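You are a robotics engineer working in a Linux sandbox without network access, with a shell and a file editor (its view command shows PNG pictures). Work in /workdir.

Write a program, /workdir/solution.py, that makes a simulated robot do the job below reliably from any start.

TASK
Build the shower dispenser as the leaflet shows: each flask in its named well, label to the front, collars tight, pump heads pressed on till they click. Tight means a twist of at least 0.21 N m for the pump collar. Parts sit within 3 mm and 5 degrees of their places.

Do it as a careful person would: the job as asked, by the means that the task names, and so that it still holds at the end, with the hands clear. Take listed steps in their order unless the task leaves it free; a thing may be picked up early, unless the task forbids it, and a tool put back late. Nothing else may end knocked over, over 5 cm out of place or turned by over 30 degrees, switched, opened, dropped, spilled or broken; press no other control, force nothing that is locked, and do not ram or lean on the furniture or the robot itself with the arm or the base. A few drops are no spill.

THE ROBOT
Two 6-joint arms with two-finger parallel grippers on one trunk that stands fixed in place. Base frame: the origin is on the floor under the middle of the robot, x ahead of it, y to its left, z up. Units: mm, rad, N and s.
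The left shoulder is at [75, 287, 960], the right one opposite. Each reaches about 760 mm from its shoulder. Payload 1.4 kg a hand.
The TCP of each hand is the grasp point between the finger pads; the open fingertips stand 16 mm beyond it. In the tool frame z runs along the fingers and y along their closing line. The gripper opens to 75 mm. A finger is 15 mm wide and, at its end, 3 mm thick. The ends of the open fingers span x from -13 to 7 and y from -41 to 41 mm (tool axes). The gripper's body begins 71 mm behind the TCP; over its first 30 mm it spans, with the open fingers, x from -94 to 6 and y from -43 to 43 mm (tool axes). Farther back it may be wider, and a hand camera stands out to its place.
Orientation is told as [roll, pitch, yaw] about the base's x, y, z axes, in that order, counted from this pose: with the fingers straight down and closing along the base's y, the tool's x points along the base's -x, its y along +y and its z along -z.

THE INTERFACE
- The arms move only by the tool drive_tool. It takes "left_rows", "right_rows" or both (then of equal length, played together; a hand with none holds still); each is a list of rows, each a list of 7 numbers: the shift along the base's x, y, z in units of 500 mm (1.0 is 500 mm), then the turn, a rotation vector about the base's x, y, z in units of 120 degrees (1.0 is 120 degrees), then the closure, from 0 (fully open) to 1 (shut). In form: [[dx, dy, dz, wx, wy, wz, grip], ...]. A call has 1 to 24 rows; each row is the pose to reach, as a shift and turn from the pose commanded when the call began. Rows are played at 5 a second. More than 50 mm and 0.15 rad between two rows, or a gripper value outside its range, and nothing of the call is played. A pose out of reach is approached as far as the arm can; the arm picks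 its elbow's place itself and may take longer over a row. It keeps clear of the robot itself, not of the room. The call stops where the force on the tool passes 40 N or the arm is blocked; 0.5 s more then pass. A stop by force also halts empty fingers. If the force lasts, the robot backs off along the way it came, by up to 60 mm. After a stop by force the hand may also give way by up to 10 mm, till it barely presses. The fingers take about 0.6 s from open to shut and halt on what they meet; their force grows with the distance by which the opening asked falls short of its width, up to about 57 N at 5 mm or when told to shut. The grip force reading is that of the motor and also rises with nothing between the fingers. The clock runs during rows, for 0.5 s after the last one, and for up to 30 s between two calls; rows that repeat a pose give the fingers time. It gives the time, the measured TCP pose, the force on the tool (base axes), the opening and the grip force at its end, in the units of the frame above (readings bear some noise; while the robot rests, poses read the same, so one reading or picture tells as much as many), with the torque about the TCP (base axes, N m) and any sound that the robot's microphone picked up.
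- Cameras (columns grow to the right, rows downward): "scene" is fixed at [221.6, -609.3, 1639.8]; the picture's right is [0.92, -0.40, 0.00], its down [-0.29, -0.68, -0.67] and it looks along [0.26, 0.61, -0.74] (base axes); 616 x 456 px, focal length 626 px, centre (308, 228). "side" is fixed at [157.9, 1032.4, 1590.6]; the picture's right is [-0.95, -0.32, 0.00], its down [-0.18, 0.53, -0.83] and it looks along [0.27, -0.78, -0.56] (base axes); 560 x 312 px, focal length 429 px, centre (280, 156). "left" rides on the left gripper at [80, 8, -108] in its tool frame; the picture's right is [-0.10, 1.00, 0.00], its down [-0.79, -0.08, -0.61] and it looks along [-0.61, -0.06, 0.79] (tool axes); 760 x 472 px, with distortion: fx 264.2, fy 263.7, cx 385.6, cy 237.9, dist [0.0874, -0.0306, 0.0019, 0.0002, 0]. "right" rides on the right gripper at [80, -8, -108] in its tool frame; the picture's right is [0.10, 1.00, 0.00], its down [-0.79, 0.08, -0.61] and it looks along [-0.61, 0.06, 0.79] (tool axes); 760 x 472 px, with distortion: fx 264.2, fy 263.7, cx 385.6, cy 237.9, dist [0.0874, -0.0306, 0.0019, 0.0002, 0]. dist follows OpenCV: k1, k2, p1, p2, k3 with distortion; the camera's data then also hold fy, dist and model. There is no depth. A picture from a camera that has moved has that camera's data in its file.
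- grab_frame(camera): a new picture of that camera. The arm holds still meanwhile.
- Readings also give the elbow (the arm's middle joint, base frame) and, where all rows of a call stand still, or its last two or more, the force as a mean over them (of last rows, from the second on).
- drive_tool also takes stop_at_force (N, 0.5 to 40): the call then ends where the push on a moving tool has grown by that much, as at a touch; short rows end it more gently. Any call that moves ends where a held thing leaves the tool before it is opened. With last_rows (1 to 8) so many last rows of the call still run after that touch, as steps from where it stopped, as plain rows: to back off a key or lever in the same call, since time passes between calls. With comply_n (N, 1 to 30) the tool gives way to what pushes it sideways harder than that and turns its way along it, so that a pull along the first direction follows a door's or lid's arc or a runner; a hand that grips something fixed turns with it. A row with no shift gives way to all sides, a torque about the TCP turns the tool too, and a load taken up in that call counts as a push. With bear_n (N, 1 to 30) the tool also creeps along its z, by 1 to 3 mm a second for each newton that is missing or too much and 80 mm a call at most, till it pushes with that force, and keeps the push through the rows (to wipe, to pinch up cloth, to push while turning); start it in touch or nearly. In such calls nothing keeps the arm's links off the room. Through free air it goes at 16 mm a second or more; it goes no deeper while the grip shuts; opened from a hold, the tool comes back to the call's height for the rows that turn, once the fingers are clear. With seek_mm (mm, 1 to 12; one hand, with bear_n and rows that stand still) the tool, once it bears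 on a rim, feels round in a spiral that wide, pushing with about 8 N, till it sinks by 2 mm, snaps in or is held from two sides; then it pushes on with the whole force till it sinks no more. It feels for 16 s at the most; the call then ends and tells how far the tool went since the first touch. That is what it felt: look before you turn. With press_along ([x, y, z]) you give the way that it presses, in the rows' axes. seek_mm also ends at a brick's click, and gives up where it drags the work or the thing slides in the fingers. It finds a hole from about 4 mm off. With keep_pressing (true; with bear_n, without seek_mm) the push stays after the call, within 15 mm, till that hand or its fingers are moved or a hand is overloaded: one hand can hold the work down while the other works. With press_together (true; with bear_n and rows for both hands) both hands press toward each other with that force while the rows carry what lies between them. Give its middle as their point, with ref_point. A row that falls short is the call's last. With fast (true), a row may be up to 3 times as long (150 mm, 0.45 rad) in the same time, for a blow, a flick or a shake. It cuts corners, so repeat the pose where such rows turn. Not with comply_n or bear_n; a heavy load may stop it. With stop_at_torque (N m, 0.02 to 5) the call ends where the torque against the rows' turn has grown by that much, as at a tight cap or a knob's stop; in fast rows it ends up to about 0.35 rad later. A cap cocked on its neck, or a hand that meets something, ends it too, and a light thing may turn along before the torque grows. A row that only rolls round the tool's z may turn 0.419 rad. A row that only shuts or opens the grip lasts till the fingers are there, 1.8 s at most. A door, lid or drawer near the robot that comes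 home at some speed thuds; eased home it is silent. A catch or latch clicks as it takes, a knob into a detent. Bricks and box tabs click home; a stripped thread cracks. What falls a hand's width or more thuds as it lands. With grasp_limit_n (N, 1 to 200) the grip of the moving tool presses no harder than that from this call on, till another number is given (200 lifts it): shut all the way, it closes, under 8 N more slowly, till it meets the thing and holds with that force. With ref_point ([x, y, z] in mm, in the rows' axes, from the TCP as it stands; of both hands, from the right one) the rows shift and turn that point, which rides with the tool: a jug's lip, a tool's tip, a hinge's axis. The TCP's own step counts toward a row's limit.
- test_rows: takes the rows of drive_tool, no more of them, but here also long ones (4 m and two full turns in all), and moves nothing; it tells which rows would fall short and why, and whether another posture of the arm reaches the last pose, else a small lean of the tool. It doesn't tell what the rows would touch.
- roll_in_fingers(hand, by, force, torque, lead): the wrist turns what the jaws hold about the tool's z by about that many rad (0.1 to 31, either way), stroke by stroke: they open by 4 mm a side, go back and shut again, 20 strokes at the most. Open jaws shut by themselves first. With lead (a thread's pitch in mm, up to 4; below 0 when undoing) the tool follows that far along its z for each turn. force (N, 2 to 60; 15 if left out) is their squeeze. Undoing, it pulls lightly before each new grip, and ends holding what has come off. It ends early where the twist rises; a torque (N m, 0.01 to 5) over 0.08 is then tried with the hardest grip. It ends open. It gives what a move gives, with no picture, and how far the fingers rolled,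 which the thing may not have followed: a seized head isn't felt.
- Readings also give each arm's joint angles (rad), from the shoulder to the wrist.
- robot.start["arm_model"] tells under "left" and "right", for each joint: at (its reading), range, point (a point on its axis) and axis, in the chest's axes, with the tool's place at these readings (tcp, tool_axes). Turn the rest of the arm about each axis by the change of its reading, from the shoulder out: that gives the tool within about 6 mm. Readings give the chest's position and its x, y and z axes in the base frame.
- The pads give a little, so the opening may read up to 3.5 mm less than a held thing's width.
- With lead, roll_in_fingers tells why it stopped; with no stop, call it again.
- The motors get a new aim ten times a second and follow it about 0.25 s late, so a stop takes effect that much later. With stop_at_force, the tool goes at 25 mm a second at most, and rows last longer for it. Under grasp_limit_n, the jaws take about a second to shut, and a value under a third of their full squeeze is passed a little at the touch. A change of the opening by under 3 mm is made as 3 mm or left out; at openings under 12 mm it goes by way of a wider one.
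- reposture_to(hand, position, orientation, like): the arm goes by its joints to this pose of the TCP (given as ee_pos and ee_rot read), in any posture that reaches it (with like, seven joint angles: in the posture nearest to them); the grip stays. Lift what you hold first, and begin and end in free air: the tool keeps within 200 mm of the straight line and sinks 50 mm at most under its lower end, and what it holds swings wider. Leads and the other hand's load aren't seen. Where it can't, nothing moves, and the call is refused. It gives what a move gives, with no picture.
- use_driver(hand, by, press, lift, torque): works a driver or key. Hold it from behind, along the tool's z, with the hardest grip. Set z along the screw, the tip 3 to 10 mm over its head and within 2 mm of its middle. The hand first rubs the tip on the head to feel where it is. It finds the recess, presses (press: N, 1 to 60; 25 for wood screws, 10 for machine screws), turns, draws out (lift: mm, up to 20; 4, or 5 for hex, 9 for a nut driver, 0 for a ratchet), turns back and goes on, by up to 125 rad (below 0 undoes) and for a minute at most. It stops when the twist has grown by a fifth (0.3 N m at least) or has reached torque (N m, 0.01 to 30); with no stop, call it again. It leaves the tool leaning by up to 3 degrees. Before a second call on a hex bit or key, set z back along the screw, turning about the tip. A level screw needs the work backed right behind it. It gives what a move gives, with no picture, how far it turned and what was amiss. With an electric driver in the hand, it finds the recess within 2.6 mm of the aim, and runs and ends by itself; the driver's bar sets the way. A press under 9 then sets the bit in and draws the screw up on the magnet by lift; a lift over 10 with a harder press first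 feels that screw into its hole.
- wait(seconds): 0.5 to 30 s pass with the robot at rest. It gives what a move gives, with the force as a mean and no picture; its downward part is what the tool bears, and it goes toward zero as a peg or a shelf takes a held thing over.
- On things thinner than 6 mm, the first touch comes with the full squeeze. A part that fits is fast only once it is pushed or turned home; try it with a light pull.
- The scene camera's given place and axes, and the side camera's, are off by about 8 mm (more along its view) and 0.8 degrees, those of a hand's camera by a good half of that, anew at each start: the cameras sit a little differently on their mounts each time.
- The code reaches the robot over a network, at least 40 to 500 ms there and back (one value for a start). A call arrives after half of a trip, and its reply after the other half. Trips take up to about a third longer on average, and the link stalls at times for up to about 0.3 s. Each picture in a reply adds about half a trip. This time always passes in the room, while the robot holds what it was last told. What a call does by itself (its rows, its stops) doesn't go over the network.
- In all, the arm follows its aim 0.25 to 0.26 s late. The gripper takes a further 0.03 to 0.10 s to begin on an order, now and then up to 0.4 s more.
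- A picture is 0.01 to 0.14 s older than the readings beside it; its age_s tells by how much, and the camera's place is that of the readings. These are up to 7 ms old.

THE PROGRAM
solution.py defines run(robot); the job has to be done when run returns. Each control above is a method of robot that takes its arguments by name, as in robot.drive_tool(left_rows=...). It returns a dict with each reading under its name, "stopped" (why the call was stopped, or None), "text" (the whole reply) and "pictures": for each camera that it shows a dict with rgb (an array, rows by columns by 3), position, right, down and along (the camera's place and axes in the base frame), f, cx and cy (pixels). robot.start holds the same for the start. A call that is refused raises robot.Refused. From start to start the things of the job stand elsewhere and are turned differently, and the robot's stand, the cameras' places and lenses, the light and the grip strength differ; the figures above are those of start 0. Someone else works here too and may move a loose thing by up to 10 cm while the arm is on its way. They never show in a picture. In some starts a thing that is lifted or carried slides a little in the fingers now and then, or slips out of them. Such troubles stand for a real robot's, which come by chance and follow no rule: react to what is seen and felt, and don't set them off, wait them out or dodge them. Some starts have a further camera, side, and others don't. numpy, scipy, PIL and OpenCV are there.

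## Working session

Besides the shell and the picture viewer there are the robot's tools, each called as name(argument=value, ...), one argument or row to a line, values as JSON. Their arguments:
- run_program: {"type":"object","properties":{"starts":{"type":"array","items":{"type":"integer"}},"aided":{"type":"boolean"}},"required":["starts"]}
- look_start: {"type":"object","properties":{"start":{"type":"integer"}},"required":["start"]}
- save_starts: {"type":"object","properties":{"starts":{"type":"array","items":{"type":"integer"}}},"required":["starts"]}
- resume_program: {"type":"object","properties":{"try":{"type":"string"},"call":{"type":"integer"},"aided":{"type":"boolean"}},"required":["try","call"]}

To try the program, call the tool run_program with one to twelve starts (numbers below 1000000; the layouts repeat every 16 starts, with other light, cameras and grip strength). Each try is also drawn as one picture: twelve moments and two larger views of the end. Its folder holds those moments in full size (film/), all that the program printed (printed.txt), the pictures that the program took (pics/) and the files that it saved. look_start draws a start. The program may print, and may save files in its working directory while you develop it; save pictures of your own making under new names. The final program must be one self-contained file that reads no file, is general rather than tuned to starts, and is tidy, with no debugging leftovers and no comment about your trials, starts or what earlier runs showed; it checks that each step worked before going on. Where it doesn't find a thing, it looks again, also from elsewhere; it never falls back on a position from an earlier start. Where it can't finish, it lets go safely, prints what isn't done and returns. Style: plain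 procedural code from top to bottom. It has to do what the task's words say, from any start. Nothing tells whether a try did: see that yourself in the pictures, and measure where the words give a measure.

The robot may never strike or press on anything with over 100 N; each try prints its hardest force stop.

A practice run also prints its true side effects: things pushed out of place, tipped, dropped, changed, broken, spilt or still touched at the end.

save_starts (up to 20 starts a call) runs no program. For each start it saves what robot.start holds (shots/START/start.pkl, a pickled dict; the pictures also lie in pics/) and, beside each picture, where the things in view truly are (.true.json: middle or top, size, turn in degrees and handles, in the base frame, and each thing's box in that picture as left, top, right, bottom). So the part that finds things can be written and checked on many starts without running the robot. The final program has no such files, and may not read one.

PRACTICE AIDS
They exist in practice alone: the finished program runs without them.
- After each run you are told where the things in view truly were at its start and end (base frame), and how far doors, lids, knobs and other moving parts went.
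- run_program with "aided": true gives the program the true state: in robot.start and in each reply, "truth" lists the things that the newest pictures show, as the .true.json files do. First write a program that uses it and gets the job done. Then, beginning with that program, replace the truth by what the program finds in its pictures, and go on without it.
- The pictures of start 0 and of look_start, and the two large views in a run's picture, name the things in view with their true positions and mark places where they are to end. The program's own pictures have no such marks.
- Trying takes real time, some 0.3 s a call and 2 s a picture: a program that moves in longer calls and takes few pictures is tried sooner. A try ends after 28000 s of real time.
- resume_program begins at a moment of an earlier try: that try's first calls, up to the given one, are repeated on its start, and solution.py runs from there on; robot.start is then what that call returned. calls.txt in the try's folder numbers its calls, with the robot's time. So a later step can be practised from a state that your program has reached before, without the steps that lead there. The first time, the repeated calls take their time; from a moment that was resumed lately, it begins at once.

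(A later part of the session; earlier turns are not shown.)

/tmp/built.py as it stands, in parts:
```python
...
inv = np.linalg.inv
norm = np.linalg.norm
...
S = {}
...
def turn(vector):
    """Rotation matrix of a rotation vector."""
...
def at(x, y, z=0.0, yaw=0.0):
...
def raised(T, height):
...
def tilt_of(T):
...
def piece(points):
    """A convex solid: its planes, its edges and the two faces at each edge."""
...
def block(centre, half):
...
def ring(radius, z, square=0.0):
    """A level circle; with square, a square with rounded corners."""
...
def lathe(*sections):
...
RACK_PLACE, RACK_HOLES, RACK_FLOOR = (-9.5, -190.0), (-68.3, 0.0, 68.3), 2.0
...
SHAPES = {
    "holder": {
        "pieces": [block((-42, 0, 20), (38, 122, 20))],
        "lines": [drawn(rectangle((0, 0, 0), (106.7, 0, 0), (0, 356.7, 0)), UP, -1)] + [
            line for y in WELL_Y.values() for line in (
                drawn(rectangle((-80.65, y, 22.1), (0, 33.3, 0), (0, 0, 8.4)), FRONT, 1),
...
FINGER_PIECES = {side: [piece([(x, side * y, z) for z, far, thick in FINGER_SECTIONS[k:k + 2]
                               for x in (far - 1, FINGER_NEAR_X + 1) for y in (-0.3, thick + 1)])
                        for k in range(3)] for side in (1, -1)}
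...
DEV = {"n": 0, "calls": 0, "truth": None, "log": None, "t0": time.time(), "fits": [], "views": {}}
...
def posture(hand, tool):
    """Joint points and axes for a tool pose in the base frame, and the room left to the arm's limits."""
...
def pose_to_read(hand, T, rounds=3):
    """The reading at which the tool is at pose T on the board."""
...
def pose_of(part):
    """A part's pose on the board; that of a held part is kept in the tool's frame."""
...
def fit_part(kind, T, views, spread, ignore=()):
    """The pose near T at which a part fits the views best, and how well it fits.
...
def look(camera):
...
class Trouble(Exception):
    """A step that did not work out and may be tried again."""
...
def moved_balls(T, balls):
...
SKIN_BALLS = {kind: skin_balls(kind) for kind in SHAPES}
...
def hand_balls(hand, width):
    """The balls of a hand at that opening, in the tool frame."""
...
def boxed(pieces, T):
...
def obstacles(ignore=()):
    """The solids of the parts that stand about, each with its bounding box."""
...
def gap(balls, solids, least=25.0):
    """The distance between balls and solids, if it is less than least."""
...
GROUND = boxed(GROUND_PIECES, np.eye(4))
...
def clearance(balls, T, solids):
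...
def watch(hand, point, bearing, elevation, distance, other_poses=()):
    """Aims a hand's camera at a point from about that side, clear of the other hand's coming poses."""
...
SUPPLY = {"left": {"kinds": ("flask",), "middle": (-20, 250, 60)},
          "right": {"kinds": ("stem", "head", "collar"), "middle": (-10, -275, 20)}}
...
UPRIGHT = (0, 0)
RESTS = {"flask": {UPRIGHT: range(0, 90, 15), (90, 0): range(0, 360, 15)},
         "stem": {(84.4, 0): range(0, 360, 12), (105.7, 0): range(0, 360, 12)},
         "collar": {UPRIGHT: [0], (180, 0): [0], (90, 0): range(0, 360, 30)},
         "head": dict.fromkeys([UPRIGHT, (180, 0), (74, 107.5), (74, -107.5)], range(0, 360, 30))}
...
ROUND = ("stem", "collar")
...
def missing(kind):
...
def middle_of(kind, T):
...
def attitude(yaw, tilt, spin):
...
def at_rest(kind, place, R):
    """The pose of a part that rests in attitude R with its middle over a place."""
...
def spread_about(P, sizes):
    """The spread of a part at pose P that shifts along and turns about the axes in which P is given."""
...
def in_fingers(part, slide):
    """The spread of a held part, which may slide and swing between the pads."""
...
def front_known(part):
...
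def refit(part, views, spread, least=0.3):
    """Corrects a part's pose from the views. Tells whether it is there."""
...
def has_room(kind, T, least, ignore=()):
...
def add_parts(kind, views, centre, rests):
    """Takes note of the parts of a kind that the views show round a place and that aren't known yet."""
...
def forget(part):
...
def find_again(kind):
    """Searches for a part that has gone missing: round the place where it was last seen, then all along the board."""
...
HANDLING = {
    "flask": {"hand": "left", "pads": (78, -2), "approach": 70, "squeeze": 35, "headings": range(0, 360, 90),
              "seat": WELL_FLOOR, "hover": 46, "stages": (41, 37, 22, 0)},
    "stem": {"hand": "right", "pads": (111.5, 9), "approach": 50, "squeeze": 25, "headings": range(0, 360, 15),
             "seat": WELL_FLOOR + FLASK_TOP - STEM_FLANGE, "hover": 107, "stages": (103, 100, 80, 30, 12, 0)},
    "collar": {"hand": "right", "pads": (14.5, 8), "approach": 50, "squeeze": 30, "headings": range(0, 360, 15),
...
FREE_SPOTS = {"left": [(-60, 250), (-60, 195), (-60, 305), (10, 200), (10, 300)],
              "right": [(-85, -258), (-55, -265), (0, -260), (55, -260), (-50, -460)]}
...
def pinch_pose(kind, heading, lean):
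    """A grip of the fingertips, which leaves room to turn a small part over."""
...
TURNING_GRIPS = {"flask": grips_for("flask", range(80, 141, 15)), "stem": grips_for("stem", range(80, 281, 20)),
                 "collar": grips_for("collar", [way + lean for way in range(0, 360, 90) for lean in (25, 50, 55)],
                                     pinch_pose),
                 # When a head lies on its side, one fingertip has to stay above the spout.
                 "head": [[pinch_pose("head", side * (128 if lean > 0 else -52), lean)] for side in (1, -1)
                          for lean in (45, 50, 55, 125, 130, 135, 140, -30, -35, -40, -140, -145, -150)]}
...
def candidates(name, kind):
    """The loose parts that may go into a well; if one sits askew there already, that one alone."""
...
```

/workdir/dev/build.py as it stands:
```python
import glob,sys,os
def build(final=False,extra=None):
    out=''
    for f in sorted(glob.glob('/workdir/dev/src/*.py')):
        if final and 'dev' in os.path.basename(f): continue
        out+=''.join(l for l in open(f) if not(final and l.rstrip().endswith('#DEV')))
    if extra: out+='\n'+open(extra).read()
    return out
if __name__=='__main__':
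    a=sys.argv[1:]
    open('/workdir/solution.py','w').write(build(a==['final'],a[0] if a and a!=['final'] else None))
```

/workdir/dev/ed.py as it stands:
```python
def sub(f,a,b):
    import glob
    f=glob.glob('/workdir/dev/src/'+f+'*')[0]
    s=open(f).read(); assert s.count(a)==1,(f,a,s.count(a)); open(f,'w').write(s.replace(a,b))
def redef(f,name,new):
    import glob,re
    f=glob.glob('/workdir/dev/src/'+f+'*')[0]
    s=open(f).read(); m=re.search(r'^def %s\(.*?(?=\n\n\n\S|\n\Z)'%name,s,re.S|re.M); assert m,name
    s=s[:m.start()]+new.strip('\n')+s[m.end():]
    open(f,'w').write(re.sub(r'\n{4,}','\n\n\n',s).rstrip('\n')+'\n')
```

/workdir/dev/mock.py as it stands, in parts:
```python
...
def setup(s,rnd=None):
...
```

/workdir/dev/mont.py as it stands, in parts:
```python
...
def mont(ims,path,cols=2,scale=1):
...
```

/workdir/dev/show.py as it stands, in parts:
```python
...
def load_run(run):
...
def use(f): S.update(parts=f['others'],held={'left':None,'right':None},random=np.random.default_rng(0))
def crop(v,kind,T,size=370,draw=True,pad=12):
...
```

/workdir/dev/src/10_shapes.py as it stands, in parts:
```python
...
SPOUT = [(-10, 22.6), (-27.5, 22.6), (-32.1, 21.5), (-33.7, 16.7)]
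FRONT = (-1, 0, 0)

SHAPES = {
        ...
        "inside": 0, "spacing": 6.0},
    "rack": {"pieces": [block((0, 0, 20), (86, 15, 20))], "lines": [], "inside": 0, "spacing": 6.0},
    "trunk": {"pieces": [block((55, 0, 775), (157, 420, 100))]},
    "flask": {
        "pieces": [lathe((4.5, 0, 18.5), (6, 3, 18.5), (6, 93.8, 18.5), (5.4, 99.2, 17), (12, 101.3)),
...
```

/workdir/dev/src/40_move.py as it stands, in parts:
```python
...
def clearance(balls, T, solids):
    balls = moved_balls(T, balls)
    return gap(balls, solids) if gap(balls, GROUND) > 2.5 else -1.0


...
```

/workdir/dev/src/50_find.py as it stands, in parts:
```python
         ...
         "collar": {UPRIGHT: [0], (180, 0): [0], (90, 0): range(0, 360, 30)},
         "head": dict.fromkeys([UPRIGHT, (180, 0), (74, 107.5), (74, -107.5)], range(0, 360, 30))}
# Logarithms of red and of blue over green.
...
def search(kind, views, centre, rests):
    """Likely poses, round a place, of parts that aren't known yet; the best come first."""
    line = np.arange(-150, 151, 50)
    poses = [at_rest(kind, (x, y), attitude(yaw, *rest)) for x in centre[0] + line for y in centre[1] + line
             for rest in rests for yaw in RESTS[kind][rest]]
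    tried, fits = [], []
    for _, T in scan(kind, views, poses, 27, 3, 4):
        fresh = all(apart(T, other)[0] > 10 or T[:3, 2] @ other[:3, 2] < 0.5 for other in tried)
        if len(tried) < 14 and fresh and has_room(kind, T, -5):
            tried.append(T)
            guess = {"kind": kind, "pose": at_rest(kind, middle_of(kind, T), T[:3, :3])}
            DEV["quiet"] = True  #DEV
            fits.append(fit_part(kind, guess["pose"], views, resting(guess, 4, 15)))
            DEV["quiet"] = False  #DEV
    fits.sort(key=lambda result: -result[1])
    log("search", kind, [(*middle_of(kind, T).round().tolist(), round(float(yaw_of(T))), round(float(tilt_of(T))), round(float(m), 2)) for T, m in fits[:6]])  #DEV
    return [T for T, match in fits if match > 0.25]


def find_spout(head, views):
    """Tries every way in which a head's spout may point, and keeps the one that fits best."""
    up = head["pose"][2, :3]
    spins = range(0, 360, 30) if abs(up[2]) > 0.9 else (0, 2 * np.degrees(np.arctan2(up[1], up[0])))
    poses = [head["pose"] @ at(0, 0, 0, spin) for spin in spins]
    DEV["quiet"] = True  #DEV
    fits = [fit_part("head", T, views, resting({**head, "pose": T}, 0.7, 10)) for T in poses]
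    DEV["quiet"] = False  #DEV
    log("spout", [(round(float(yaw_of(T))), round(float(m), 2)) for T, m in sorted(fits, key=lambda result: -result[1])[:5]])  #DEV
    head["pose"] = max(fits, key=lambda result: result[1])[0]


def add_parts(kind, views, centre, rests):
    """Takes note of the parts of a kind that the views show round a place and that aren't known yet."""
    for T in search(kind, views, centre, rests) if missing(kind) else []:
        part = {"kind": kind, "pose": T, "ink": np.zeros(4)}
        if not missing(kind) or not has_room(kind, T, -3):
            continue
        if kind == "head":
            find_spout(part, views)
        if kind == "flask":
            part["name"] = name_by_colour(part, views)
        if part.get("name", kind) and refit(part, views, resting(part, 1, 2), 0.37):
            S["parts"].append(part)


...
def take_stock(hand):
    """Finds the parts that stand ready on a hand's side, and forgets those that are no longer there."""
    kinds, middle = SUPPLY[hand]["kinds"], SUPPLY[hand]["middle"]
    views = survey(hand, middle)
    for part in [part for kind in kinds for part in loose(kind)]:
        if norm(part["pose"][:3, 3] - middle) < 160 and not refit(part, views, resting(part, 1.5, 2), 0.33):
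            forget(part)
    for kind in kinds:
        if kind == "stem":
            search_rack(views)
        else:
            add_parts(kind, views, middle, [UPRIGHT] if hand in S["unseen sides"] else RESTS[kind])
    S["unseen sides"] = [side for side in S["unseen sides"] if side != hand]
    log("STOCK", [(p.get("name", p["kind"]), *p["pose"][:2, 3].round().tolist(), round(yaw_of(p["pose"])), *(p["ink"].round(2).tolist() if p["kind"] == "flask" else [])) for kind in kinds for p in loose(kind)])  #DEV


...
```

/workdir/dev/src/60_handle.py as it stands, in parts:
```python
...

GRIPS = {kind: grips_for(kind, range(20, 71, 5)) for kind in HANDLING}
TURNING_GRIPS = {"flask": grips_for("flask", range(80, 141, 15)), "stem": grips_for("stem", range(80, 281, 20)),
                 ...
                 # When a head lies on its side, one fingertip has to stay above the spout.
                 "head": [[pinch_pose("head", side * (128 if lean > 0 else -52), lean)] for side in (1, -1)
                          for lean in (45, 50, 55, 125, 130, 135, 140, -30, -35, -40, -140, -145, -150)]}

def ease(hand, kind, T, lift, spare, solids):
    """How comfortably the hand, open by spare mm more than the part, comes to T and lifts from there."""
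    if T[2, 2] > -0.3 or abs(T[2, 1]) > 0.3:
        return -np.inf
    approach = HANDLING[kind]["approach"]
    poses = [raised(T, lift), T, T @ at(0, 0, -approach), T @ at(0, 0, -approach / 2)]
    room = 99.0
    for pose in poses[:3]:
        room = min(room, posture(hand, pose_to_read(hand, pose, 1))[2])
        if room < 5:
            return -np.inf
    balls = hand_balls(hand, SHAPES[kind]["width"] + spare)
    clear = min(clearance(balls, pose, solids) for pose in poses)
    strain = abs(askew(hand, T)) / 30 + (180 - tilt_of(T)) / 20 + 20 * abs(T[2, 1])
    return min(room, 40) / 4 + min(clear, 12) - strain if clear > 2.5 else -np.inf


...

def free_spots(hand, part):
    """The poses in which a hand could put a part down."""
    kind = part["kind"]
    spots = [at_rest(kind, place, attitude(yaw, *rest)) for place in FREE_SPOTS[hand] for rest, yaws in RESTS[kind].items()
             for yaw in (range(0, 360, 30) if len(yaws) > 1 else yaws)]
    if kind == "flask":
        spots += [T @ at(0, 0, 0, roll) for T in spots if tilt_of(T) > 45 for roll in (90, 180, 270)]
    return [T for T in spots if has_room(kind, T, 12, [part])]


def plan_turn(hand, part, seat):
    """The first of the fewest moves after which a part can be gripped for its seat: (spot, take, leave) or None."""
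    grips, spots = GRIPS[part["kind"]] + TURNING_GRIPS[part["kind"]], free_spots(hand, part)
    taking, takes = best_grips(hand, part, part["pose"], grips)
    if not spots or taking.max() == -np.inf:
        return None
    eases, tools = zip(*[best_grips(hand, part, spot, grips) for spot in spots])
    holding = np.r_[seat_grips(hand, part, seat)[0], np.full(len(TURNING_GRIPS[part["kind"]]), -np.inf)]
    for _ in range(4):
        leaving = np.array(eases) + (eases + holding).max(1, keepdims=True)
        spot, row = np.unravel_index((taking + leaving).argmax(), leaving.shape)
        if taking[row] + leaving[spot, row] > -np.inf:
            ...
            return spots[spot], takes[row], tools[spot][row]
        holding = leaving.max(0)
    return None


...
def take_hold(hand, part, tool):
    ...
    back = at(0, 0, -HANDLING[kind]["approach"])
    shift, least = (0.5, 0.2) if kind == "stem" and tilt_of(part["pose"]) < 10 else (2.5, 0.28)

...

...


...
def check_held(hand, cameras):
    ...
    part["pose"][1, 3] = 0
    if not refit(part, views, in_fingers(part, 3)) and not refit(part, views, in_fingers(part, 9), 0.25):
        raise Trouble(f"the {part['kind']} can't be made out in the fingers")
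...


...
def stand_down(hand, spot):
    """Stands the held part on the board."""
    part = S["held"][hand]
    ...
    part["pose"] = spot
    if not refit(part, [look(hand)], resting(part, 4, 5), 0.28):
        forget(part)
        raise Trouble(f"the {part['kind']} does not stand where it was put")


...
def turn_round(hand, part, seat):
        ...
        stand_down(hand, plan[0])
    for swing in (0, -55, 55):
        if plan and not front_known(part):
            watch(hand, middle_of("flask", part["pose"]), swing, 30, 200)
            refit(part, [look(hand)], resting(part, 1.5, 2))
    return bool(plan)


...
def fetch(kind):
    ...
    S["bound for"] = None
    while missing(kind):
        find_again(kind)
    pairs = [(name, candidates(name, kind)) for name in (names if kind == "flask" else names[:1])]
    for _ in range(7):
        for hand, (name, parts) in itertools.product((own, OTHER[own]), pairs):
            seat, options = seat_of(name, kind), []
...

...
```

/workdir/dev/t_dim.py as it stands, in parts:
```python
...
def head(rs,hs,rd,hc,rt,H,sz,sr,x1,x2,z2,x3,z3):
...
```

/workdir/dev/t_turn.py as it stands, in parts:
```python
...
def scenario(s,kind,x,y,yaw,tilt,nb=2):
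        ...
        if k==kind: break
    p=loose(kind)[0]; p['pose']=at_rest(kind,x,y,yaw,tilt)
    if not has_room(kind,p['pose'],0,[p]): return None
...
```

View /workdir/v/a.png

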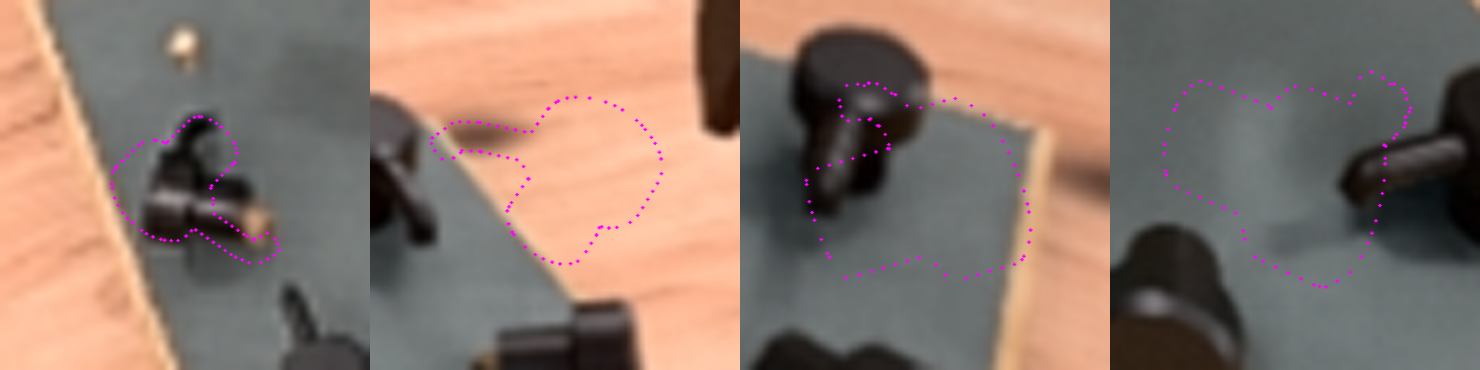

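```bash
cd /workdir/dev && cat > /tmp/v2.py <<'E'
import sys; sys.path.insert(0,'/workdir/dev')
from show import *
import time
for run,c,call in (('015_start34',(-14.4,-328.5,0),511),('015_start39',(-25.9,-245.4,0),555)):
    fits,view=load_run(run)
    f=[f for f in fits if f['call']>call and f['kind']=='rack'][0]; use(f)
    S['holder']=S['parts'][0]; S['rack']={'kind':'rack','pose':f['T']}; S['parts'].append(S['rack'])
    vs=[view(n) for n in f['views']]; t=time.time()
    if run[-1]=='4':
      add_parts('head',vs,SUPPLY['right']['middle'],RESTS['head']); print(time.time()-t)
      p=S['parts'].pop(); T,m=fit_part('head',p['pose'],vs,[1,1,1,3,3,3],[p]); print(T[2],p['pose'][2]); ims=[crop(v,'head',p['pose']) for v in vs[-3:]]
    if run[-1]=='9':
      for r,h in itertools.product((3,3.5,4),(8,9,10,11)):
        SHAPES['peg']={"pieces":[lathe((r,0),(r,h))],"lines":[],"inside":1,"spacing":1}
        DEV['quiet']=True
        print(r,h,[((inv(f['T'])@T)[:2,3].round(1).tolist(),round(float(m),2)) for x in (15,83.3) for T,m in [fit_part('peg',f['T']@at(x,-130),vs,[1,1,.01,.01,.01,.01])]])
mont(ims,'/workdir/v/a.png',3)
E
python /tmp/v2.py
```

```text
[0|39s] search head [(-5.0, -334.0, 13.0, 18, 74, 0.57), (-5.0, -334.0, 13.0, 18, 74, 0.57), (74.0, -320.0, 15.0, -151, 0, 0.44), (-6.0, -336.0, 15.0, 164, 180, 0.33), (-7.0, -336.0, 12.0, -53, 74, 0.25), (76.0, -316.0, 14.0, 17, 180, 0.24)]
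[0|39s] spout [(18, 0.57), (99, 0.45)]
[0|39s]   fit#0 head [143, 144, 145, 146, 147] dx [-0.   0.1  0.   0.   0.  -0. ] -> [   2.4 -322.     8.7  -28.   -47.5   18.3] 0.58
39.190118074417114
[0|39s]   fit#1 head [143, 144, 145, 146, 147] dx [ 0.   0.4  0.3 -0.4 -0.1 -0.6] -> [   2.2 -322.2    9.1  -28.1  -47.3   16.5] 0.61
[0.28 0.92 0.28 9.12] [0.29 0.92 0.28 8.67]
3 8 [([15.7, -130.4], 0.3), ([83.8, -130.9], 0.31)]
3 9 [([15.5, -130.7], 0.35), ([83.9, -130.9], 0.37)]
3 10 [([15.2, -130.9], 0.47), ([83.7, -130.9], 0.46)]
3 11 [([14.9, -131.0], 0.44), ([83.3, -131.1], 0.45)]
3.5 8 [([15.6, -130.3], 0.32), ([83.9, -130.8], 0.3)]
3.5 9 [([15.5, -130.8], 0.41), ([84.0, -130.9], 0.37)]
3.5 10 [([15.0, -130.9], 0.43), ([83.6, -130.8], 0.39)]
3.5 11 [([14.7, -131.3], 0.32), ([83.2, -131.2], 0.29)]
4 8 [([15.8, -130.7], 0.34), ([84.2, -130.6], 0.28)]
4 9 [([15.4, -130.9], 0.36), ([84.1, -130.8], 0.32)]
4 10 [([14.5, -130.6], 0.3), ([83.1, -131.1], 0.31)]
4 11 [([14.4, -132.0], 0.26), ([82.8, -132.0], 0.26)]
```

View /workdir/v/a.png

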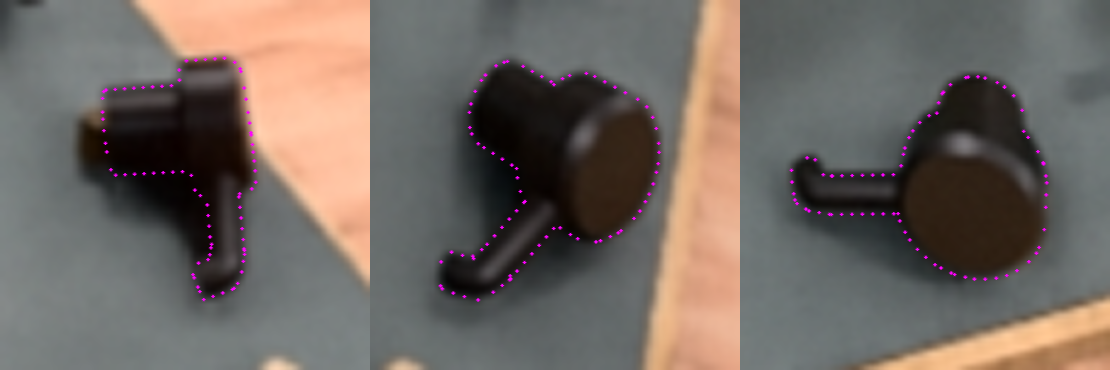

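```bash
cd /workdir/dev && python - <<'E'
from ed import *
sub('10','''    "rack": {"pieces": [block((0, 0, 20), (86, 15, 20))], "lines": [], "inside": 0, "spacing": 6.0},''','''    "rack": {
        "pieces": [block((0, 0, 20), (86, 15, 20))] + [piece(PEG + [x + 15, -130.5, 0]) for x in RACK_HOLES],
        "lines": [], "inside": 0, "spacing": 6.0},''')
sub('10','FRONT = (-1, 0, 0)\n','PEG = np.vstack([ring(3.2, 0), ring(3.2, 10.3)])\nFRONT = (-1, 0, 0)\n')
sub('60','abs(T[2, 1]) > 0.3:','abs(T[2, 1]) > 0.36:')
sub('40','gap(balls, GROUND) > 2.5','gap(balls, GROUND) > 1')
E
sed -i 's/at_rest(kind,x,y,yaw,tilt)/at_rest(kind,(x,y),attitude(yaw,tilt,107.5*(-1)**int(x) if tilt==74 else 0))/' t_turn.py
(timeout 500 python t_turn.py head 74 10 1 > /tmp/a.txt 2>&1 &  timeout 500 python t_turn.py head 180 8 1 > /tmp/b.txt 2>&1; wait; cat /tmp/a.txt /tmp/b.txt)
```

```text
head 74.0 7 98 -319 162 ok 1 9
head 74.0 8 -55 -259 118 FAIL no head can be gripped so that it goes in 0 1
head 74.0 4 2 -344 91 FAIL no head can be gripped so that it goes in 0 1
head 74.0 6 -1 -279 104 FAIL no head can be gripped so that it goes in 0 1
head 74.0 1 -21 -321 -35 FAIL no head can be gripped so that it goes in 0 1
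head 74.0 4 -81 -294 90 FAIL no head can be gripped so that it goes in 0 1
head 74.0 0 -14 -139 166 FAIL no head can be gripped so that it goes in 0 1
head 74.0 4 44 -234 -80 ok 1 9
head 74.0 11 103 -239 -138 ok 1 9
head 74.0 12 -120 -236 -15 FAIL no head can be gripped so that it goes in 0 1
head 180.0 7 98 -319 162 FAIL no head can be gripped so that it goes in 0 1
head 180.0 8 -55 -259 118 FAIL no head can be gripped so that it goes in 0 9
head 180.0 4 2 -344 91 FAIL no head can be gripped so that it goes in 0 9
head 180.0 6 -1 -279 104 FAIL no head can be gripped so that it goes in 0 9
head 180.0 1 -21 -321 -35 FAIL no head can be gripped so that it goes in 0 9
head 180.0 4 -81 -294 90 FAIL no head can be gripped so that it goes in 0 9
head 180.0 0 -14 -139 166 FAIL no head can be gripped so that it goes in 0 1
head 180.0 4 44 -234 -80 FAIL no head can be gripped so that it goes in 0 1
```

```bash
cd /workdir/dev && sed -n 1,125p src/20_arm.py
```

```text
# ---------------------------------------------------------------- the arms and their errors

UPPER_ARM, FOREARM, WRIST_LINK = 264.0, 252.2, 74.0
WRIST_IN_TOOL = np.array([-44.0, 0.0, -166.3])
LINK_MASSES = np.array([1.5, 1.0, 0.45, 0.4, 0.75])
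FLASK_MASS = 0.1
JOINT_GIVE = np.array([0.22, 0.145, 0.41, 4.3, 4.1, 4.8])  # degrees per N m


def posture(hand, tool):
    """Joint points and axes for a tool pose in the base frame, and the room left to the arm's limits."""
    foot = S["feet"][hand]
    wrist, fingers = apply(tool, WRIST_IN_TOOL), tool[:3, 2]
    out = unit((wrist - foot) * [1, 1, 0])
    across = np.array([-out[1], out[0], 0.0])
    pitch = np.arctan2(fingers @ out, -fingers[2])
    shoulder = foot + 20 * out
    knuckle = wrist - WRIST_LINK * (out * np.sin(pitch) - UP * np.cos(pitch))
    span = norm(knuckle - shoulder)
    bend = np.arccos(np.clip((span ** 2 - UPPER_ARM ** 2 - FOREARM ** 2) / (2 * UPPER_ARM * FOREARM), -1, 1))
    lift = (np.arctan2((knuckle - shoulder) @ out, knuckle[2] - shoulder[2])
            - np.arctan2(FOREARM * np.sin(bend), UPPER_ARM + FOREARM * np.cos(bend)))
    elbow = shoulder + UPPER_ARM * (out * np.sin(lift) + UP * np.cos(lift))
    swing_axis = out * np.cos(pitch) + UP * np.sin(pitch)
    wrist_pitch = np.pi - pitch - lift - bend - 0.24
    roll = np.arctan2(swing_axis @ tool[:3, 1], -swing_axis @ tool[:3, 0])
    angles = min(1.535 - abs(wrist_pitch), 2.059 - abs(roll), 1.3 - abs(np.arcsin(fingers @ across)), 2.7 - bend)
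    points = np.array([foot, shoulder, elbow, knuckle, wrist, wrist + 35 * fingers])
    axes = np.array([UP, across, across, across, swing_axis, fingers])
    return points, axes, min(UPPER_ARM + FOREARM - span, 200 * angles)


def read_pose(hand):
    """The tool's pose as the motors tell it, in the base frame."""
    R = Rotation.from_euler("xyz", S["reading"][hand + "_ee_rot"]).as_matrix()
    return frame(R @ np.diag([-1.0, 1.0, -1.0]), S["reading"][hand + "_ee_pos"])


def given_pose(picture):
    axes = np.array([picture["right"], picture["down"], picture["along"]]).T
    return frame(Rotation.from_matrix(axes).as_matrix(), picture["position"])


REST_SPREAD = np.array([0.8, 0.8, 0.8, 0.2, 0.2, 0.2])


def start_calibration():
    """Sets up the unknowns: the board's pose, the cameras' mounts, the joints' offsets and sag."""
    start = S["robot"].start
    S["feet"] = {hand: np.array([*start["arm_model"][hand]["point"][0][:2], start["chest position"][2]])
                 for hand in HANDS}
    unknowns = {"board": ([TABLE_MIDDLE, 0, BOARD_HEIGHT, 0], [20, 20, 2, 2])}
    S["mounts"] = {}
    for camera, picture in start["pictures"].items():
        if camera in HANDS:
            S["mounts"][camera] = inv(read_pose(camera)) @ given_pose(picture)
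            unknowns["mount", camera] = ([0] * 6, [4.5] * 3 + [0.4] * 3)
            unknowns["offset", camera] = ([0] * 6, [1.2, 1.2, 2, 2, 2, 2])
            unknowns["sag", camera] = ([0, 0.07, 0.3, 0.8, 0.8, 0], [0, 0.04, 0.12, 0.3, 0.4, 0])
            unknowns["rest", camera] = ([0] * 6, REST_SPREAD)
        else:
            S["mounts"][camera] = given_pose(picture)
            unknowns["mount", camera] = ([0] * 6, [8, 8, 14] + [0.8] * 3)
    ends = np.cumsum([len(mean) for mean, _ in unknowns.values()])
    S["slots"] = {key: slice(end - len(unknowns[key][0]), end) for key, end in zip(unknowns, ends)}
    S["errors"] = np.concatenate([mean for mean, _ in unknowns.values()]).astype(float)
    S["doubt"] = np.diag(np.concatenate([spread for _, spread in unknowns.values()]) ** 2)
    S["first doubt"] = np.zeros_like(S["doubt"])
    for key, slot in S["slots"].items():
        if key[0] == "rest":
            S["first doubt"][slot, slot] = 25 * S["doubt"][slot, slot]
    S["looked from"] = {hand: read_pose(hand) for hand in HANDS}


def board_pose(errors):
    return at(*errors[S["slots"]["board"]])


def true_pose(hand, tool, errors):
    """Where the tool is on the board when the motors read this pose."""
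    points, axes, _ = posture(hand, tool)
    held = S["held"][hand]
    masses = np.r_[LINK_MASSES, FLASK_MASS if held and held["kind"] == "flask" else 0]
    centres = np.vstack([(points[1:-1] + points[2:]) / 2, points[-1] + 35 * axes[-1], tool[:3, 3]])
    offset, sag = errors[S["slots"]["offset", hand]], errors[S["slots"]["sag", hand]]
    T = tool @ from_six(errors[S["slots"]["rest", hand]])
    for j in range(5, -1, -1):
        lever = masses[max(j - 1, 0):] @ (centres[max(j - 1, 0):] - points[j])
        torque = 9.81e-3 * (lever[0] * axes[j, 1] - lever[1] * axes[j, 0])
        T = about(points[j], axes[j] * (offset[j] + sag[j] * torque)) @ T
    return inv(board_pose(errors)) @ T


def tool_pose(hand):
    return true_pose(hand, read_pose(hand), S["errors"])


def pose_to_read(hand, T, rounds=3):
    """The reading at which the tool is at pose T on the board."""
    tool = board_pose(S["errors"]) @ T
    for _ in range(rounds):
        tool = tool @ inv(true_pose(hand, tool, S["errors"])) @ T
    return tool


def foot_of(hand):
    return apply(inv(board_pose(S["errors"])), S["feet"][hand])


def bearing_to(hand, point):
    """The heading in which an arm reaches out to a point."""
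    out = point - foot_of(hand)
    return np.degrees(np.arctan2(out[1], out[0]))


def askew(hand, T):
    return wrap(yaw_of(T) - bearing_to(hand, T[:3, 3]))


def aim_for_force(hand, tool, force):
    """The aim at which the soft arm, held at this reading, exerts a force given in the board's axes."""
    points, axes, _ = posture(hand, tool)
    torques = (np.cross(tool[:3, 3] - points, board_pose(S["errors"])[:3, :3] @ force) * axes).sum(1) / 1000
```

```bash
cd /workdir/dev && cat > t_why.py <<'E'
from mock import *
def why(hand,kind,T,solids,spare=18,lift=50):
    if T[2, 2] > -0.3 or abs(T[2, 1]) > 0.36: return ' '
    approach = HANDLING[kind]["approach"]
    poses = [raised(T, lift), T, T @ at(0, 0, -approach), T @ at(0, 0, -approach / 2)]
    balls = hand_balls(hand, SHAPES[kind]["width"] + spare)
    g=gap(moved_balls(T,balls),GROUND)
    if g<1: return 'g' if g>-1 else 'G'
    if min(posture(hand, pose_to_read(hand, pose, 1))[2] for pose in poses[:3])<5: return 'k'
    if min(clearance(balls, pose, solids) for pose in poses)<2.5: return 'o'
    return '#'
DEV['log']=open('/tmp/turn.txt','w'); setup(4); S['parts']=S['parts'][:3]
kind='head'
for rest in RESTS[kind]:
    print(rest)
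    for yaw in range(0,360,30):
        P=at_rest(kind,(0,-270),attitude(yaw,*rest))
        print('%4d'%yaw,''.join(why('right',kind,P@row[0],obstacles()) for row in TURNING_GRIPS[kind]))
E
python t_why.py
```

```text
(0, 0)
   0 kkk    kkk   kkk    kkk   
  30 kkk    kkk   kkk    kkk   
  60 kkk    kkk   ooo    ooo   
  90 kkk    kkk   ###    kkk   
 120 kkk    kkk   ###    kkk   
 150 kkk    kkk   ###    kkk   
 180 ###    ooo   ###    kkk   
 210 ###    kkk   ###    ###   
 240 ###    kkk   kkk    kkk   
 270 ###    kkk   kkk    kkk   
 300 ###    ###   kkk    kkk   
 330 kkk    kkk   kkk    kkk   
(180, 0)
   0    GGGk   ###   GGGo   o##
  30    GG##   ###   GGGk   ###
  60    GGGk   kkk   GGGk   ###
  90    GGGk   kkk   GGGk   ###
 120    GGGk   kkk   GGGo   ###
 150    GGGk   kkk   GGkk   k##
 180    GGGk   kkk   GGGk   kkk
 210    GGGk   kkk   GGGk   kkk
 240    GGGo   o##   GGGk   kkk
 270    GGGk   ###   GGGk   kkk
 300    GGGk   ###   GGGk   kkk
 330    GGGk   ###   GGGk   kkk
(74, 107.5)
   0              kkkggGGkkkG  
  30              kkkggGGkkkG  
  60              kkkggGGkkkG  
  90              oooggGGkkkG  
 120              oooggGGoo#G  
 150              kkkgGGG###G  
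 180              kkkggGG###G  
 210              kkkggGG###G  
 240              kkkgGGG###G  
 270              kkkgGGGkkkG  
 300              kkkgGGGkkkG  
 330              kkkgGGGkkkG  
(74, -107.5)
   0 kkkggGGkkkG               
  30 kkkgGGGkkkG               
  60 kkkggGGkkkG               
  90 kkkggGGkkkG               
 120 kkkggGGkkkG               
 150 kkkggGGoooG               
 180 kkkggGG###G               
 210 kkkgGGG###G               
 240 ###gGGG###G               
 270 ###gGGG###G               
 300 kk#gGGGkkkG               
 330 kkkggGGkkkG               
```

```bash
cd /workdir/dev && python - <<'E'
from ed import *
sub('60','''[[pinch_pose("head", side * (128 if lean > 0 else -52), lean)] for side in (1, -1)
                          for lean in (45, 50, 55, 125, 130, 135, 140, -30, -35, -40, -140, -145, -150)]}''','''[[pinch_pose("head", heading, lean)] for heading in (0, 180, 52, -52, 128, -128)
                          for lean in range(-150, 151, 10)]}''')
sub('50','''dict.fromkeys([UPRIGHT, (180, 0), (74, 107.5), (74, -107.5)], range(0, 360, 30))}''','''dict.fromkeys([UPRIGHT, (180, 0), (74, 107.5), (74, -107.5), (90, 107.5), (90, -107.5)],
                               range(0, 360, 30))}''')
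sub('60','''    for _ in range(4):
        leaving =''','''    for _ in range(6):
        leaving =''')
sub('60','    for _ in range(7):\n','    for _ in range(9):\n')
E
(timeout 560 python t_turn.py head 74 10 1 > /tmp/a.txt 2>&1 &  timeout 560 python t_turn.py head 180 8 1 > /tmp/b.txt 2>&1; wait; cat /tmp/a.txt /tmp/b.txt)
```

```text
head 74.0 7 98 -319 162 ok 0 18
head 74.0 8 -55 -259 118 ok 0 19
head 74.0 4 2 -344 91 FAIL no head can be gripped so that it goes in 0 1
head 74.0 6 -1 -279 104 ok 1 37
head 74.0 1 -21 -321 -35 ok 2 33
head 74.0 4 -81 -294 90 FAIL no head can be gripped so that it goes in 0 1
head 74.0 0 -14 -139 166 FAIL no head can be gripped so that it goes in 0 1
head 74.0 4 44 -234 -80 ok 1 16
head 74.0 11 103 -239 -138 ok 1 16
head 74.0 12 -120 -236 -15 FAIL no head can be gripped so that it goes in 0 1
head 180.0 7 98 -319 162 FAIL no head can be gripped so that it goes in 1 18
head 180.0 8 -55 -259 118 FAIL no head can be gripped so that it goes in 1 19
head 180.0 4 2 -344 91 FAIL no head can be gripped so that it goes in 0 18
head 180.0 6 -1 -279 104 FAIL no head can be gripped so that it goes in 1 18
head 180.0 1 -21 -321 -35 FAIL no head can be gripped so that it goes in 0 17
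head 180.0 4 -81 -294 90 FAIL no head can be gripped so that it goes in 0 36
head 180.0 0 -14 -139 166 FAIL no head can be gripped so that it goes in 0 1
head 180.0 4 44 -234 -80 FAIL no head can be gripped so that it goes in 0 15
```

```bash
cd /workdir/dev && sed -i "s#'/tmp/turn.txt'#'/tmp/turn%d.txt'%os.getpid()#g" t_turn.py && cat > /tmp/w.py <<'E'
import sys; sys.path.insert(0,'/workdir/dev')
from mock import *
DEV['log']=open('/tmp/turn.txt','w'); setup(4); S['parts']=S['parts'][:3]
kind='head'; leans=range(-170,171,10)
print(' '*22,' '.join('%4d'%l for l in leans))
sp=SKIN_BALLS['head']; pts=np.vstack([np.linspace(one['edges'][:,0],one['edges'][:,1],12).reshape(-1,3) for one in SHAPES['head']['pieces'][2:]]); sp=np.c_[pts,0*pts[:,0]]
for h in (52,-128):
  print('%-22s'%('spout %d'%h),' '.join('%4.0f'%gap(sp,[s for side in (1,-1) for s in boxed(FINGER_PIECES[side],pinch_pose(kind,h,l)@at(0,side*13.7))]) for l in leans))
  for rest in [(0,0),(180,0),(74,107.5),(90,107.5),(105,107.5)]:
    P=at_rest(kind,(0,-270),attitude(0,*rest)); o=[]
    for l in leans:
        T=P@pinch_pose(kind,h,l)
        o.append('    ' if T[2,2]>-.3 else '%4.0f'%gap(moved_balls(T,hand_balls('right',46)),GROUND))
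    print('%-22s'%str((h,rest)),' '.join(o))
E
python /tmp/w.py
```

```text
                       -170 -160 -150 -140 -130 -120 -110 -100  -90  -80  -70  -60  -50  -40  -30  -20  -10    0   10   20   30   40   50   60   70   80   90  100  110  120  130  140  150  160  170
spout 52                  1    1    2    2    3    3    3    3    3    3    2    1    1    1    1    1    1    1    0    0   -1   -2   -3   -3   -3   -3   -3   -3   -3   -3   -3   -3   -3   -1   -1
(52, (0, 0))                                                              -31  -23   -1   16   17   17   18   19   18   17   17   16   16    6  -21                                                  
(52, (180, 0))            6    5    5    4    4  -18  -33                                                                                                           -43  -23  -13    4    5    5    6
(52, (74, 107.5))                      -41  -22  -11    2    2    3    3    4    3    2    2    1    1  -10                                                                                          
(52, (90, 107.5))            -47  -28  -13   -0    1    2    2    3    2    2    1    1    0   -3  -29                                                                                               
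(52, (105, 107.5))      -35  -17   -4    3    3    4    4    4    4    3    2    2    2  -17                                                                                                         
spout -128                1    1    0    0   -1   -1   -3   -3   -3   -3   -3   -3   -3   -3   -3   -3   -2   -1   -1    0    0    1    1    1    2    3    3    3    3    3    3    2    1    1    0
(-128, (0, 0))                                                            -31  -22   -1   16   17   17   18   19   18   17   17   16   16   -6  -33                                                  
(-128, (180, 0))          6    5    5    4    4   -6  -33                                                                                                           -43  -35  -13    4    5    5    6
(-128, (74, 107.5))                                                                                               -33  -13   -1    2    2    3    4    3    3    2    2    1    1  -15               
(-128, (90, 107.5))                                                                                                    -47  -28  -13    1    1    2    2    3    2    2    1    1    0    0  -23     
(-128, (105, 107.5))                                                                                                             -38  -19   -5    2    3    4    4    4    4    3    2    2    2   -7
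```

```bash
cd /workdir/runs && for d in 011_start4 012_* 014_* 015_*; do grep -B6 -m1 -E "held thing left" $d/log.txt | grep -E "^\[[0-9|s]*\]  +[lr] [0-9]+ at" | sed -E 's/lag.*(w [0-9.]+ [0-9]+)/\1/; s/; the commanded.*one//' | tail -3 | sed "s/^/$d /" | cut -c1-170; grep -m1 LOST $d/log.txt | cut -c1-200; done
```

```text
011_start4 [162|413s]     r 7 at [ -86.4 -258.3   68.6] az 14.9 ln 54.8 w 33.3 29  
011_start4 [163|417s]     l 7 at [-27.1 222.6 252.3] az -29.9 ln 44.9 w 74.9 0  
011_start4 [164|423s]     r 15 at [-136.3  -18.9  187.8] az 29.2 ln 55.4 w 7.9 0 stopped in row 10 (right hand): the held thing left the tool']
012_start25 [211|622s]     r 1 at [ -84.6 -257.1   21. ] az 14.8 ln 44.9 w 50.9 0  
012_start25 [212|626s]     r 1 at [ -83.1 -256.4   21.6] az 14.8 ln 45.2 w 33.1 27  
012_start25 [213|632s]     r 7 at [ -82.7 -256.3   71.4] az 14.8 ln 45.1 w 22.0 0 stopped in row 7 (right hand): the held thing left the tool']
[214|634s] LOST collar [([-79.0, -255.0, 11.0], 9.0, 0), ([-12.0, -255.0, 11.0], 0.0, 0), ([63.0, -271.0, 11.0], -29.0, 0)]
012_start5 [163|488s]     r 7 at [ -16.  -258.3   67.9] az 14.7 ln 54.8 w 33.2 26  
012_start5 [164|493s]     l 7 at [-65.2 221.4 253.4] az -14.1 ln 44.8 w 75.0 0  
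012_start5 [165|497s]     r 17 at [ -15.1 -257.7  191.4] az 14.8 ln 55.4 w 8.8 0 stopped in row 4 (right hand): the held thing left the tool']
[166|499s] LOST collar [([-79.9, -253.7, 11.0], 0.0, 0), ([-10.5, -254.5, 11.0], 4.0, 0), ([55.9, -254.5, 11.0], 0.0, 0)]
014_start18 [164|358s]     r 1 at [ -84.  -259.5   19.5] az 30.1 ln 55.1 w 50.8 0  
014_start18 [165|360s]     r 1 at [ -84.  -259.4   19. ] az 29.8 ln 55.0 w 33.0 27  
014_start18 [166|364s]     r 7 at [ -84.3 -258.6   69. ] az 29.9 ln 55.0 w 18.5 0 stopped in row 7 (right hand): the held thing left the tool']
[167|365s] LOST collar [([-76.0, -255.6, 11.0], -6.0, 0), ([-8.8, -254.7, 11.0], 0.0, 0), ([59.4, -254.8, 11.0], 0.0, 0)]
014_start24 [20|93s]     l 7 at [-84.6 291.7 123.9] az -54.7 ln 44.6 w 48.3 30  
014_start24 [21|98s]     r 11 at [ -74.5 -231.   141.5] az 79.9 ln 55.1 w 74.9 0  
014_start24 [22|100s]     l 19 at [-83.5 291.2 213.4] az -54.7 ln 44.7 w 30.1 0 stopped in row 4 (left hand): the held thing left the tool']
[23|101s] LOST flask [([-64.0, 200.4, 59.0], 0.0, 0), ([31.9, 254.0, 59.0], 0.0, 0), ([-200.3, 254.1, 12.0], 39.0, 90)]
014_start26 [359|1561s]     r 7 at [ -84.7 -256.6   68.2] az 15.0 ln 49.9 w 33.4 26  
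014_start26 [360|1565s]     l 6 at [-74.6 231.9 233.4] az -13.4 ln 55.0 w 75.0 0  
014_start26 [361|1569s]     r 17 at [ -78.5 -212.5  207.1] az 19.1 ln 50.0 w 14.7 0 stopped in row 7 (right hand): the held thing left the tool']
[362|1570s] LOST collar [([-73.9, -254.6, 11.0], 5.0, 0), ([-20.6, -245.4, 11.0], 20.0, 0), ([75.0, -257.8, 11.0], -7.0, 0)]
015_start34 [508|2020s]     r 7 at [   1.3 -324.2   74.4] az 31.7 ln 50.0 w 26.6 57  
015_start34 [509|2022s]     l 3 at [-33.2 156.  249.9] az -29.5 ln 55.3 w 74.9 0  
015_start34 [510|2026s]     r 16 at [  -6.5 -265.3  172.9] az 31.4 ln 50.3 w 0.0 44 stopped in row 6 (right hand): the held thing left the tool']
[511|2028s] LOST head [([-51.2, 79.8, 159.0], 0.0, 1), ([-14.4, -328.5, 9.0], 18.0, 74), ([62.1, -319.8, 14.0], 0.0, 0)]
015_start39 [552|2264s]     r 7 at [   3.6 -321.5   76.5] az 15.1 ln 30.1 w 26.4 53  
015_start39 [553|2267s]     l 3 at [-114.6  137.   262.2] az -65.0 ln 55.4 w 74.5 0  
015_start39 [554|2274s]     r 16 at [ -21.8 -149.6  198.4] az 15.0 ln 30.6 w 0.0 40 stopped in row 10 (right hand): the held thing left the tool']
[555|2276s] LOST head [([-69.7, -321.6, 14.0], -179.0, 0), ([-25.9, -245.4, 14.0], 142.0, 180), ([-52.6, 78.5, 160.0], 0.0, 1)]
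```

```bash
cd /workdir/dev && python - <<'E'
from ed import *
sub('50','''dict.fromkeys([UPRIGHT, (180, 0), (74, 107.5), (74, -107.5), (90, 107.5), (90, -107.5)],
                               range(0, 360, 30))}''','''dict.fromkeys([UPRIGHT, (180, 0), (74, 107.5), (74, -107.5)], range(0, 360, 30))}''')
redef('50','resting','''
def on_its_side(T):
    return abs(T[2, 2]) < 0.9


def resting(part, shift, yaw, tip=0.1):
    """The spread of a part that rests on a known level. On its side, it may be propped up by tip degrees."""
    kind, T = part["kind"], part["pose"]
    if not on_its_side(T):
        tip, yaw = 0.1, 0.1 if kind in ROUND else yaw
    return spread_about(at(*-middle_of(kind, T)) @ T, [shift, shift, tip / 2, tip, tip, yaw])
''')
sub('50','resting(guess, 4, 15)','resting(guess, 4, 15, 5)')
sub('50','resting(part, 1, 2), 0.37','resting(part, 1, 2, 2), 0.37')
sub('50','''    spins = range(0, 360, 30) if abs(up[2]) > 0.9 else (0, 2 * np.degrees(np.arctan2(up[1], up[0])))''','''    spins = (0, 2 * np.degrees(np.arctan2(up[1], up[0]))) if on_its_side(head["pose"]) else range(0, 360, 30)''')
sub('50','''        if norm(part["pose"][:3, 3] - middle) < 160 and not refit(part, views, resting(part, 1.5, 2), 0.33):
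            forget(part)''','''        if norm(part["pose"][:3, 3] - middle) < 160:
            if tilt_of(part["pose"]) > 10 or not refit(part, views, resting(part, 1.5, 2), 0.33):
                forget(part)''')
redef('60','free_spots','''
def free_spots(hand, part):
    """The poses in which a hand could let go of a part."""
    kind, rests = part["kind"], list(RESTS[part["kind"]])
    if kind == "flask":
        rests += [(90, spin) for spin in (90, 180, 270)]
    if kind == "head" and tilt_of(pose_of(part)) > 120:
        # The hand can't lay it down all the way; it sinks onto its side from here.
        rests += [(101, 107.5), (101, -107.5)]
    spots = [at_rest(kind, place, attitude(yaw, tilt, spin)) for place in FREE_SPOTS[hand] for tilt, spin in rests
             for yaw in ([0] if kind in ROUND and tilt % 180 == 0 else range(0, 360, 30))]
    return [T for T in spots if has_room(kind, T, 12, [part])]
''')
sub('60','''GRIPS = {kind: grips_for''','''def clear_of_spout(grip):
    points = np.vstack([np.linspace(*edge, 12) for one in SHAPES["head"]["pieces"][2:] for edge in one["edges"]])
    fingers = [solid for side in (1, -1) for solid in boxed(FINGER_PIECES[side], grip @ at(0, side * 13.7))]
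    return gap(np.column_stack([points, np.zeros(len(points))]), fingers) > 0.6


GRIPS = {kind: grips_for''')
sub('60','''[[pinch_pose("head", heading, lean)] for heading in (0, 180, 52, -52, 128, -128)
                          for lean in range(-150, 151, 10)]}''','''[[grip] for heading in (0, 180, 52, -52, 128, -128) for lean in range(-160, 161, 10)
                          for grip in [pinch_pose("head", heading, lean)] if clear_of_spout(grip)]}''')
sub('60','''    if not refit(part, [look(hand)], resting(part, 4, 5), 0.28):
        forget(part)
        raise Trouble(f"the {part['kind']} does not stand where it was put")
''','''    stands = tilt_of(spot) < 10 and refit(part, [look(hand)], resting(part, 4, 5), 0.28)
    if not stands:
        forget(part)
    for swing in (0, -55, 55):
        if stands and not front_known(part):
            watch(hand, middle_of("flask", part["pose"]), swing, 30, 200)
            refit(part, [look(hand)], resting(part, 1.5, 2))
''')
sub('60','"""Stands the held part on the board."""','"""Puts the held part down. Unless it is seen to stand upright there, it has to be searched for again."""')
sub('60','''    for swing in (0, -55, 55):
        if plan and not front_known(part):
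            watch(hand, middle_of("flask", part["pose"]), swing, 30, 200)
            refit(part, [look(hand)], resting(part, 1.5, 2))
''','')
sub('60','''    while missing(kind):
        find_again(kind)
    pairs = [(name, candidates(name, kind)) for name in (names if kind == "flask" else names[:1])]
    for _ in range(9):
''','''    for _ in range(9):
        while missing(kind):
            find_again(kind)
        pairs = [(name, candidates(name, kind)) for name in (names if kind == "flask" else names[:1])]
''')
sub('60','else (2.5, 0.28)','else (2.5, 0.25)')
sub('60','in_fingers(part, 9), 0.25)','in_fingers(part, 9), 0.21)')
E
(timeout 570 python t_turn.py head 74 14 2 > /tmp/a.txt 2>&1 &  timeout 570 python t_turn.py head 180 8 1 > /tmp/b.txt 2>&1; wait; cat /tmp/a.txt /tmp/b.txt)
```

```text
head 74.0 4 14 -193 -112 ok 1 12
Traceback (most recent call last):
  File "/workdir/dev/t_turn.py", line 23, in <module>
    r=scenario(s,kind,x,y,yaw,tilt)
  File "/workdir/dev/t_turn.py", line 15, in scenario
    try: fit_one(kind); res='ok'
         ~~~~~~~^^^^^^
  File "/tmp/built_m.py", line 1748, in fit_one
    fetch(kind)
    ~~~~~^^^^^^
  File "/tmp/built_m.py", line 1498, in fetch
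    find_again(kind)
    ~~~~~~~~~~^^^^^^
  File "/tmp/built_m.py", line 1240, in find_again
    add_parts(kind, survey(hand, point), point, RESTS[kind])
    ~~~~~~~~~^^^^^^^^^^^^^^^^^^^^^^^^^^^^^^^^^^^^^^^^^^^^^^^
  File "/tmp/built_m.py", line 1190, in add_parts
    for T in search(kind, views, centre, rests) if missing(kind) else []:
             ~~~~~~^^^^^^^^^^^^^^^^^^^^^^^^^^^^
  File "/tmp/built_m.py", line 1163, in search
    for _, T in scan(kind, views, poses, 27, 3, 4):
                ~~~~^^^^^^^^^^^^^^^^^^^^^^^^^^^^^^
  File "/tmp/built_m.py", line 746, in scan
    marks = seen_marks(kind, T, view, ignore)
  File "/tmp/built_m.py", line 535, in seen_marks
    marks = shape_marks(kind, T, view)
  File "/tmp/built_m.py", line 518, in shape_marks
    shape, eye = SHAPES[kind], apply(inv(T), view["pose"][:3, 3])
                                             ~~~~^^^^^^^^
KeyError: 'pose'
Traceback (most recent call last):
  File "/workdir/dev/t_turn.py", line 23, in <module>
    r=scenario(s,kind,x,y,yaw,tilt)
  File "/workdir/dev/t_turn.py", line 15, in scenario
    try: fit_one(kind); res='ok'
         ~~~~~~~^^^^^^
  File "/tmp/built_m.py", line 1748, in fit_one
    fetch(kind)
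    ~~~~~^^^^^^
  File "/tmp/built_m.py", line 1498, in fetch
    find_again(kind)
    ~~~~~~~~~~^^^^^^
  File "/tmp/built_m.py", line 1240, in find_again
    add_parts(kind, survey(hand, point), point, RESTS[kind])
    ~~~~~~~~~^^^^^^^^^^^^^^^^^^^^^^^^^^^^^^^^^^^^^^^^^^^^^^^
  File "/tmp/built_m.py", line 1190, in add_parts
    for T in search(kind, views, centre, rests) if missing(kind) else []:
             ~~~~~~^^^^^^^^^^^^^^^^^^^^^^^^^^^^
  File "/tmp/built_m.py", line 1163, in search
    for _, T in scan(kind, views, poses, 27, 3, 4):
                ~~~~^^^^^^^^^^^^^^^^^^^^^^^^^^^^^^
  File "/tmp/built_m.py", line 746, in scan
    marks = seen_marks(kind, T, view, ignore)
  File "/tmp/built_m.py", line 535, in seen_marks
    marks = shape_marks(kind, T, view)
  File "/tmp/built_m.py", line 518, in shape_marks
    shape, eye = SHAPES[kind], apply(inv(T), view["pose"][:3, 3])
                                             ~~~~^^^^^^^^
KeyError: 'pose'
```

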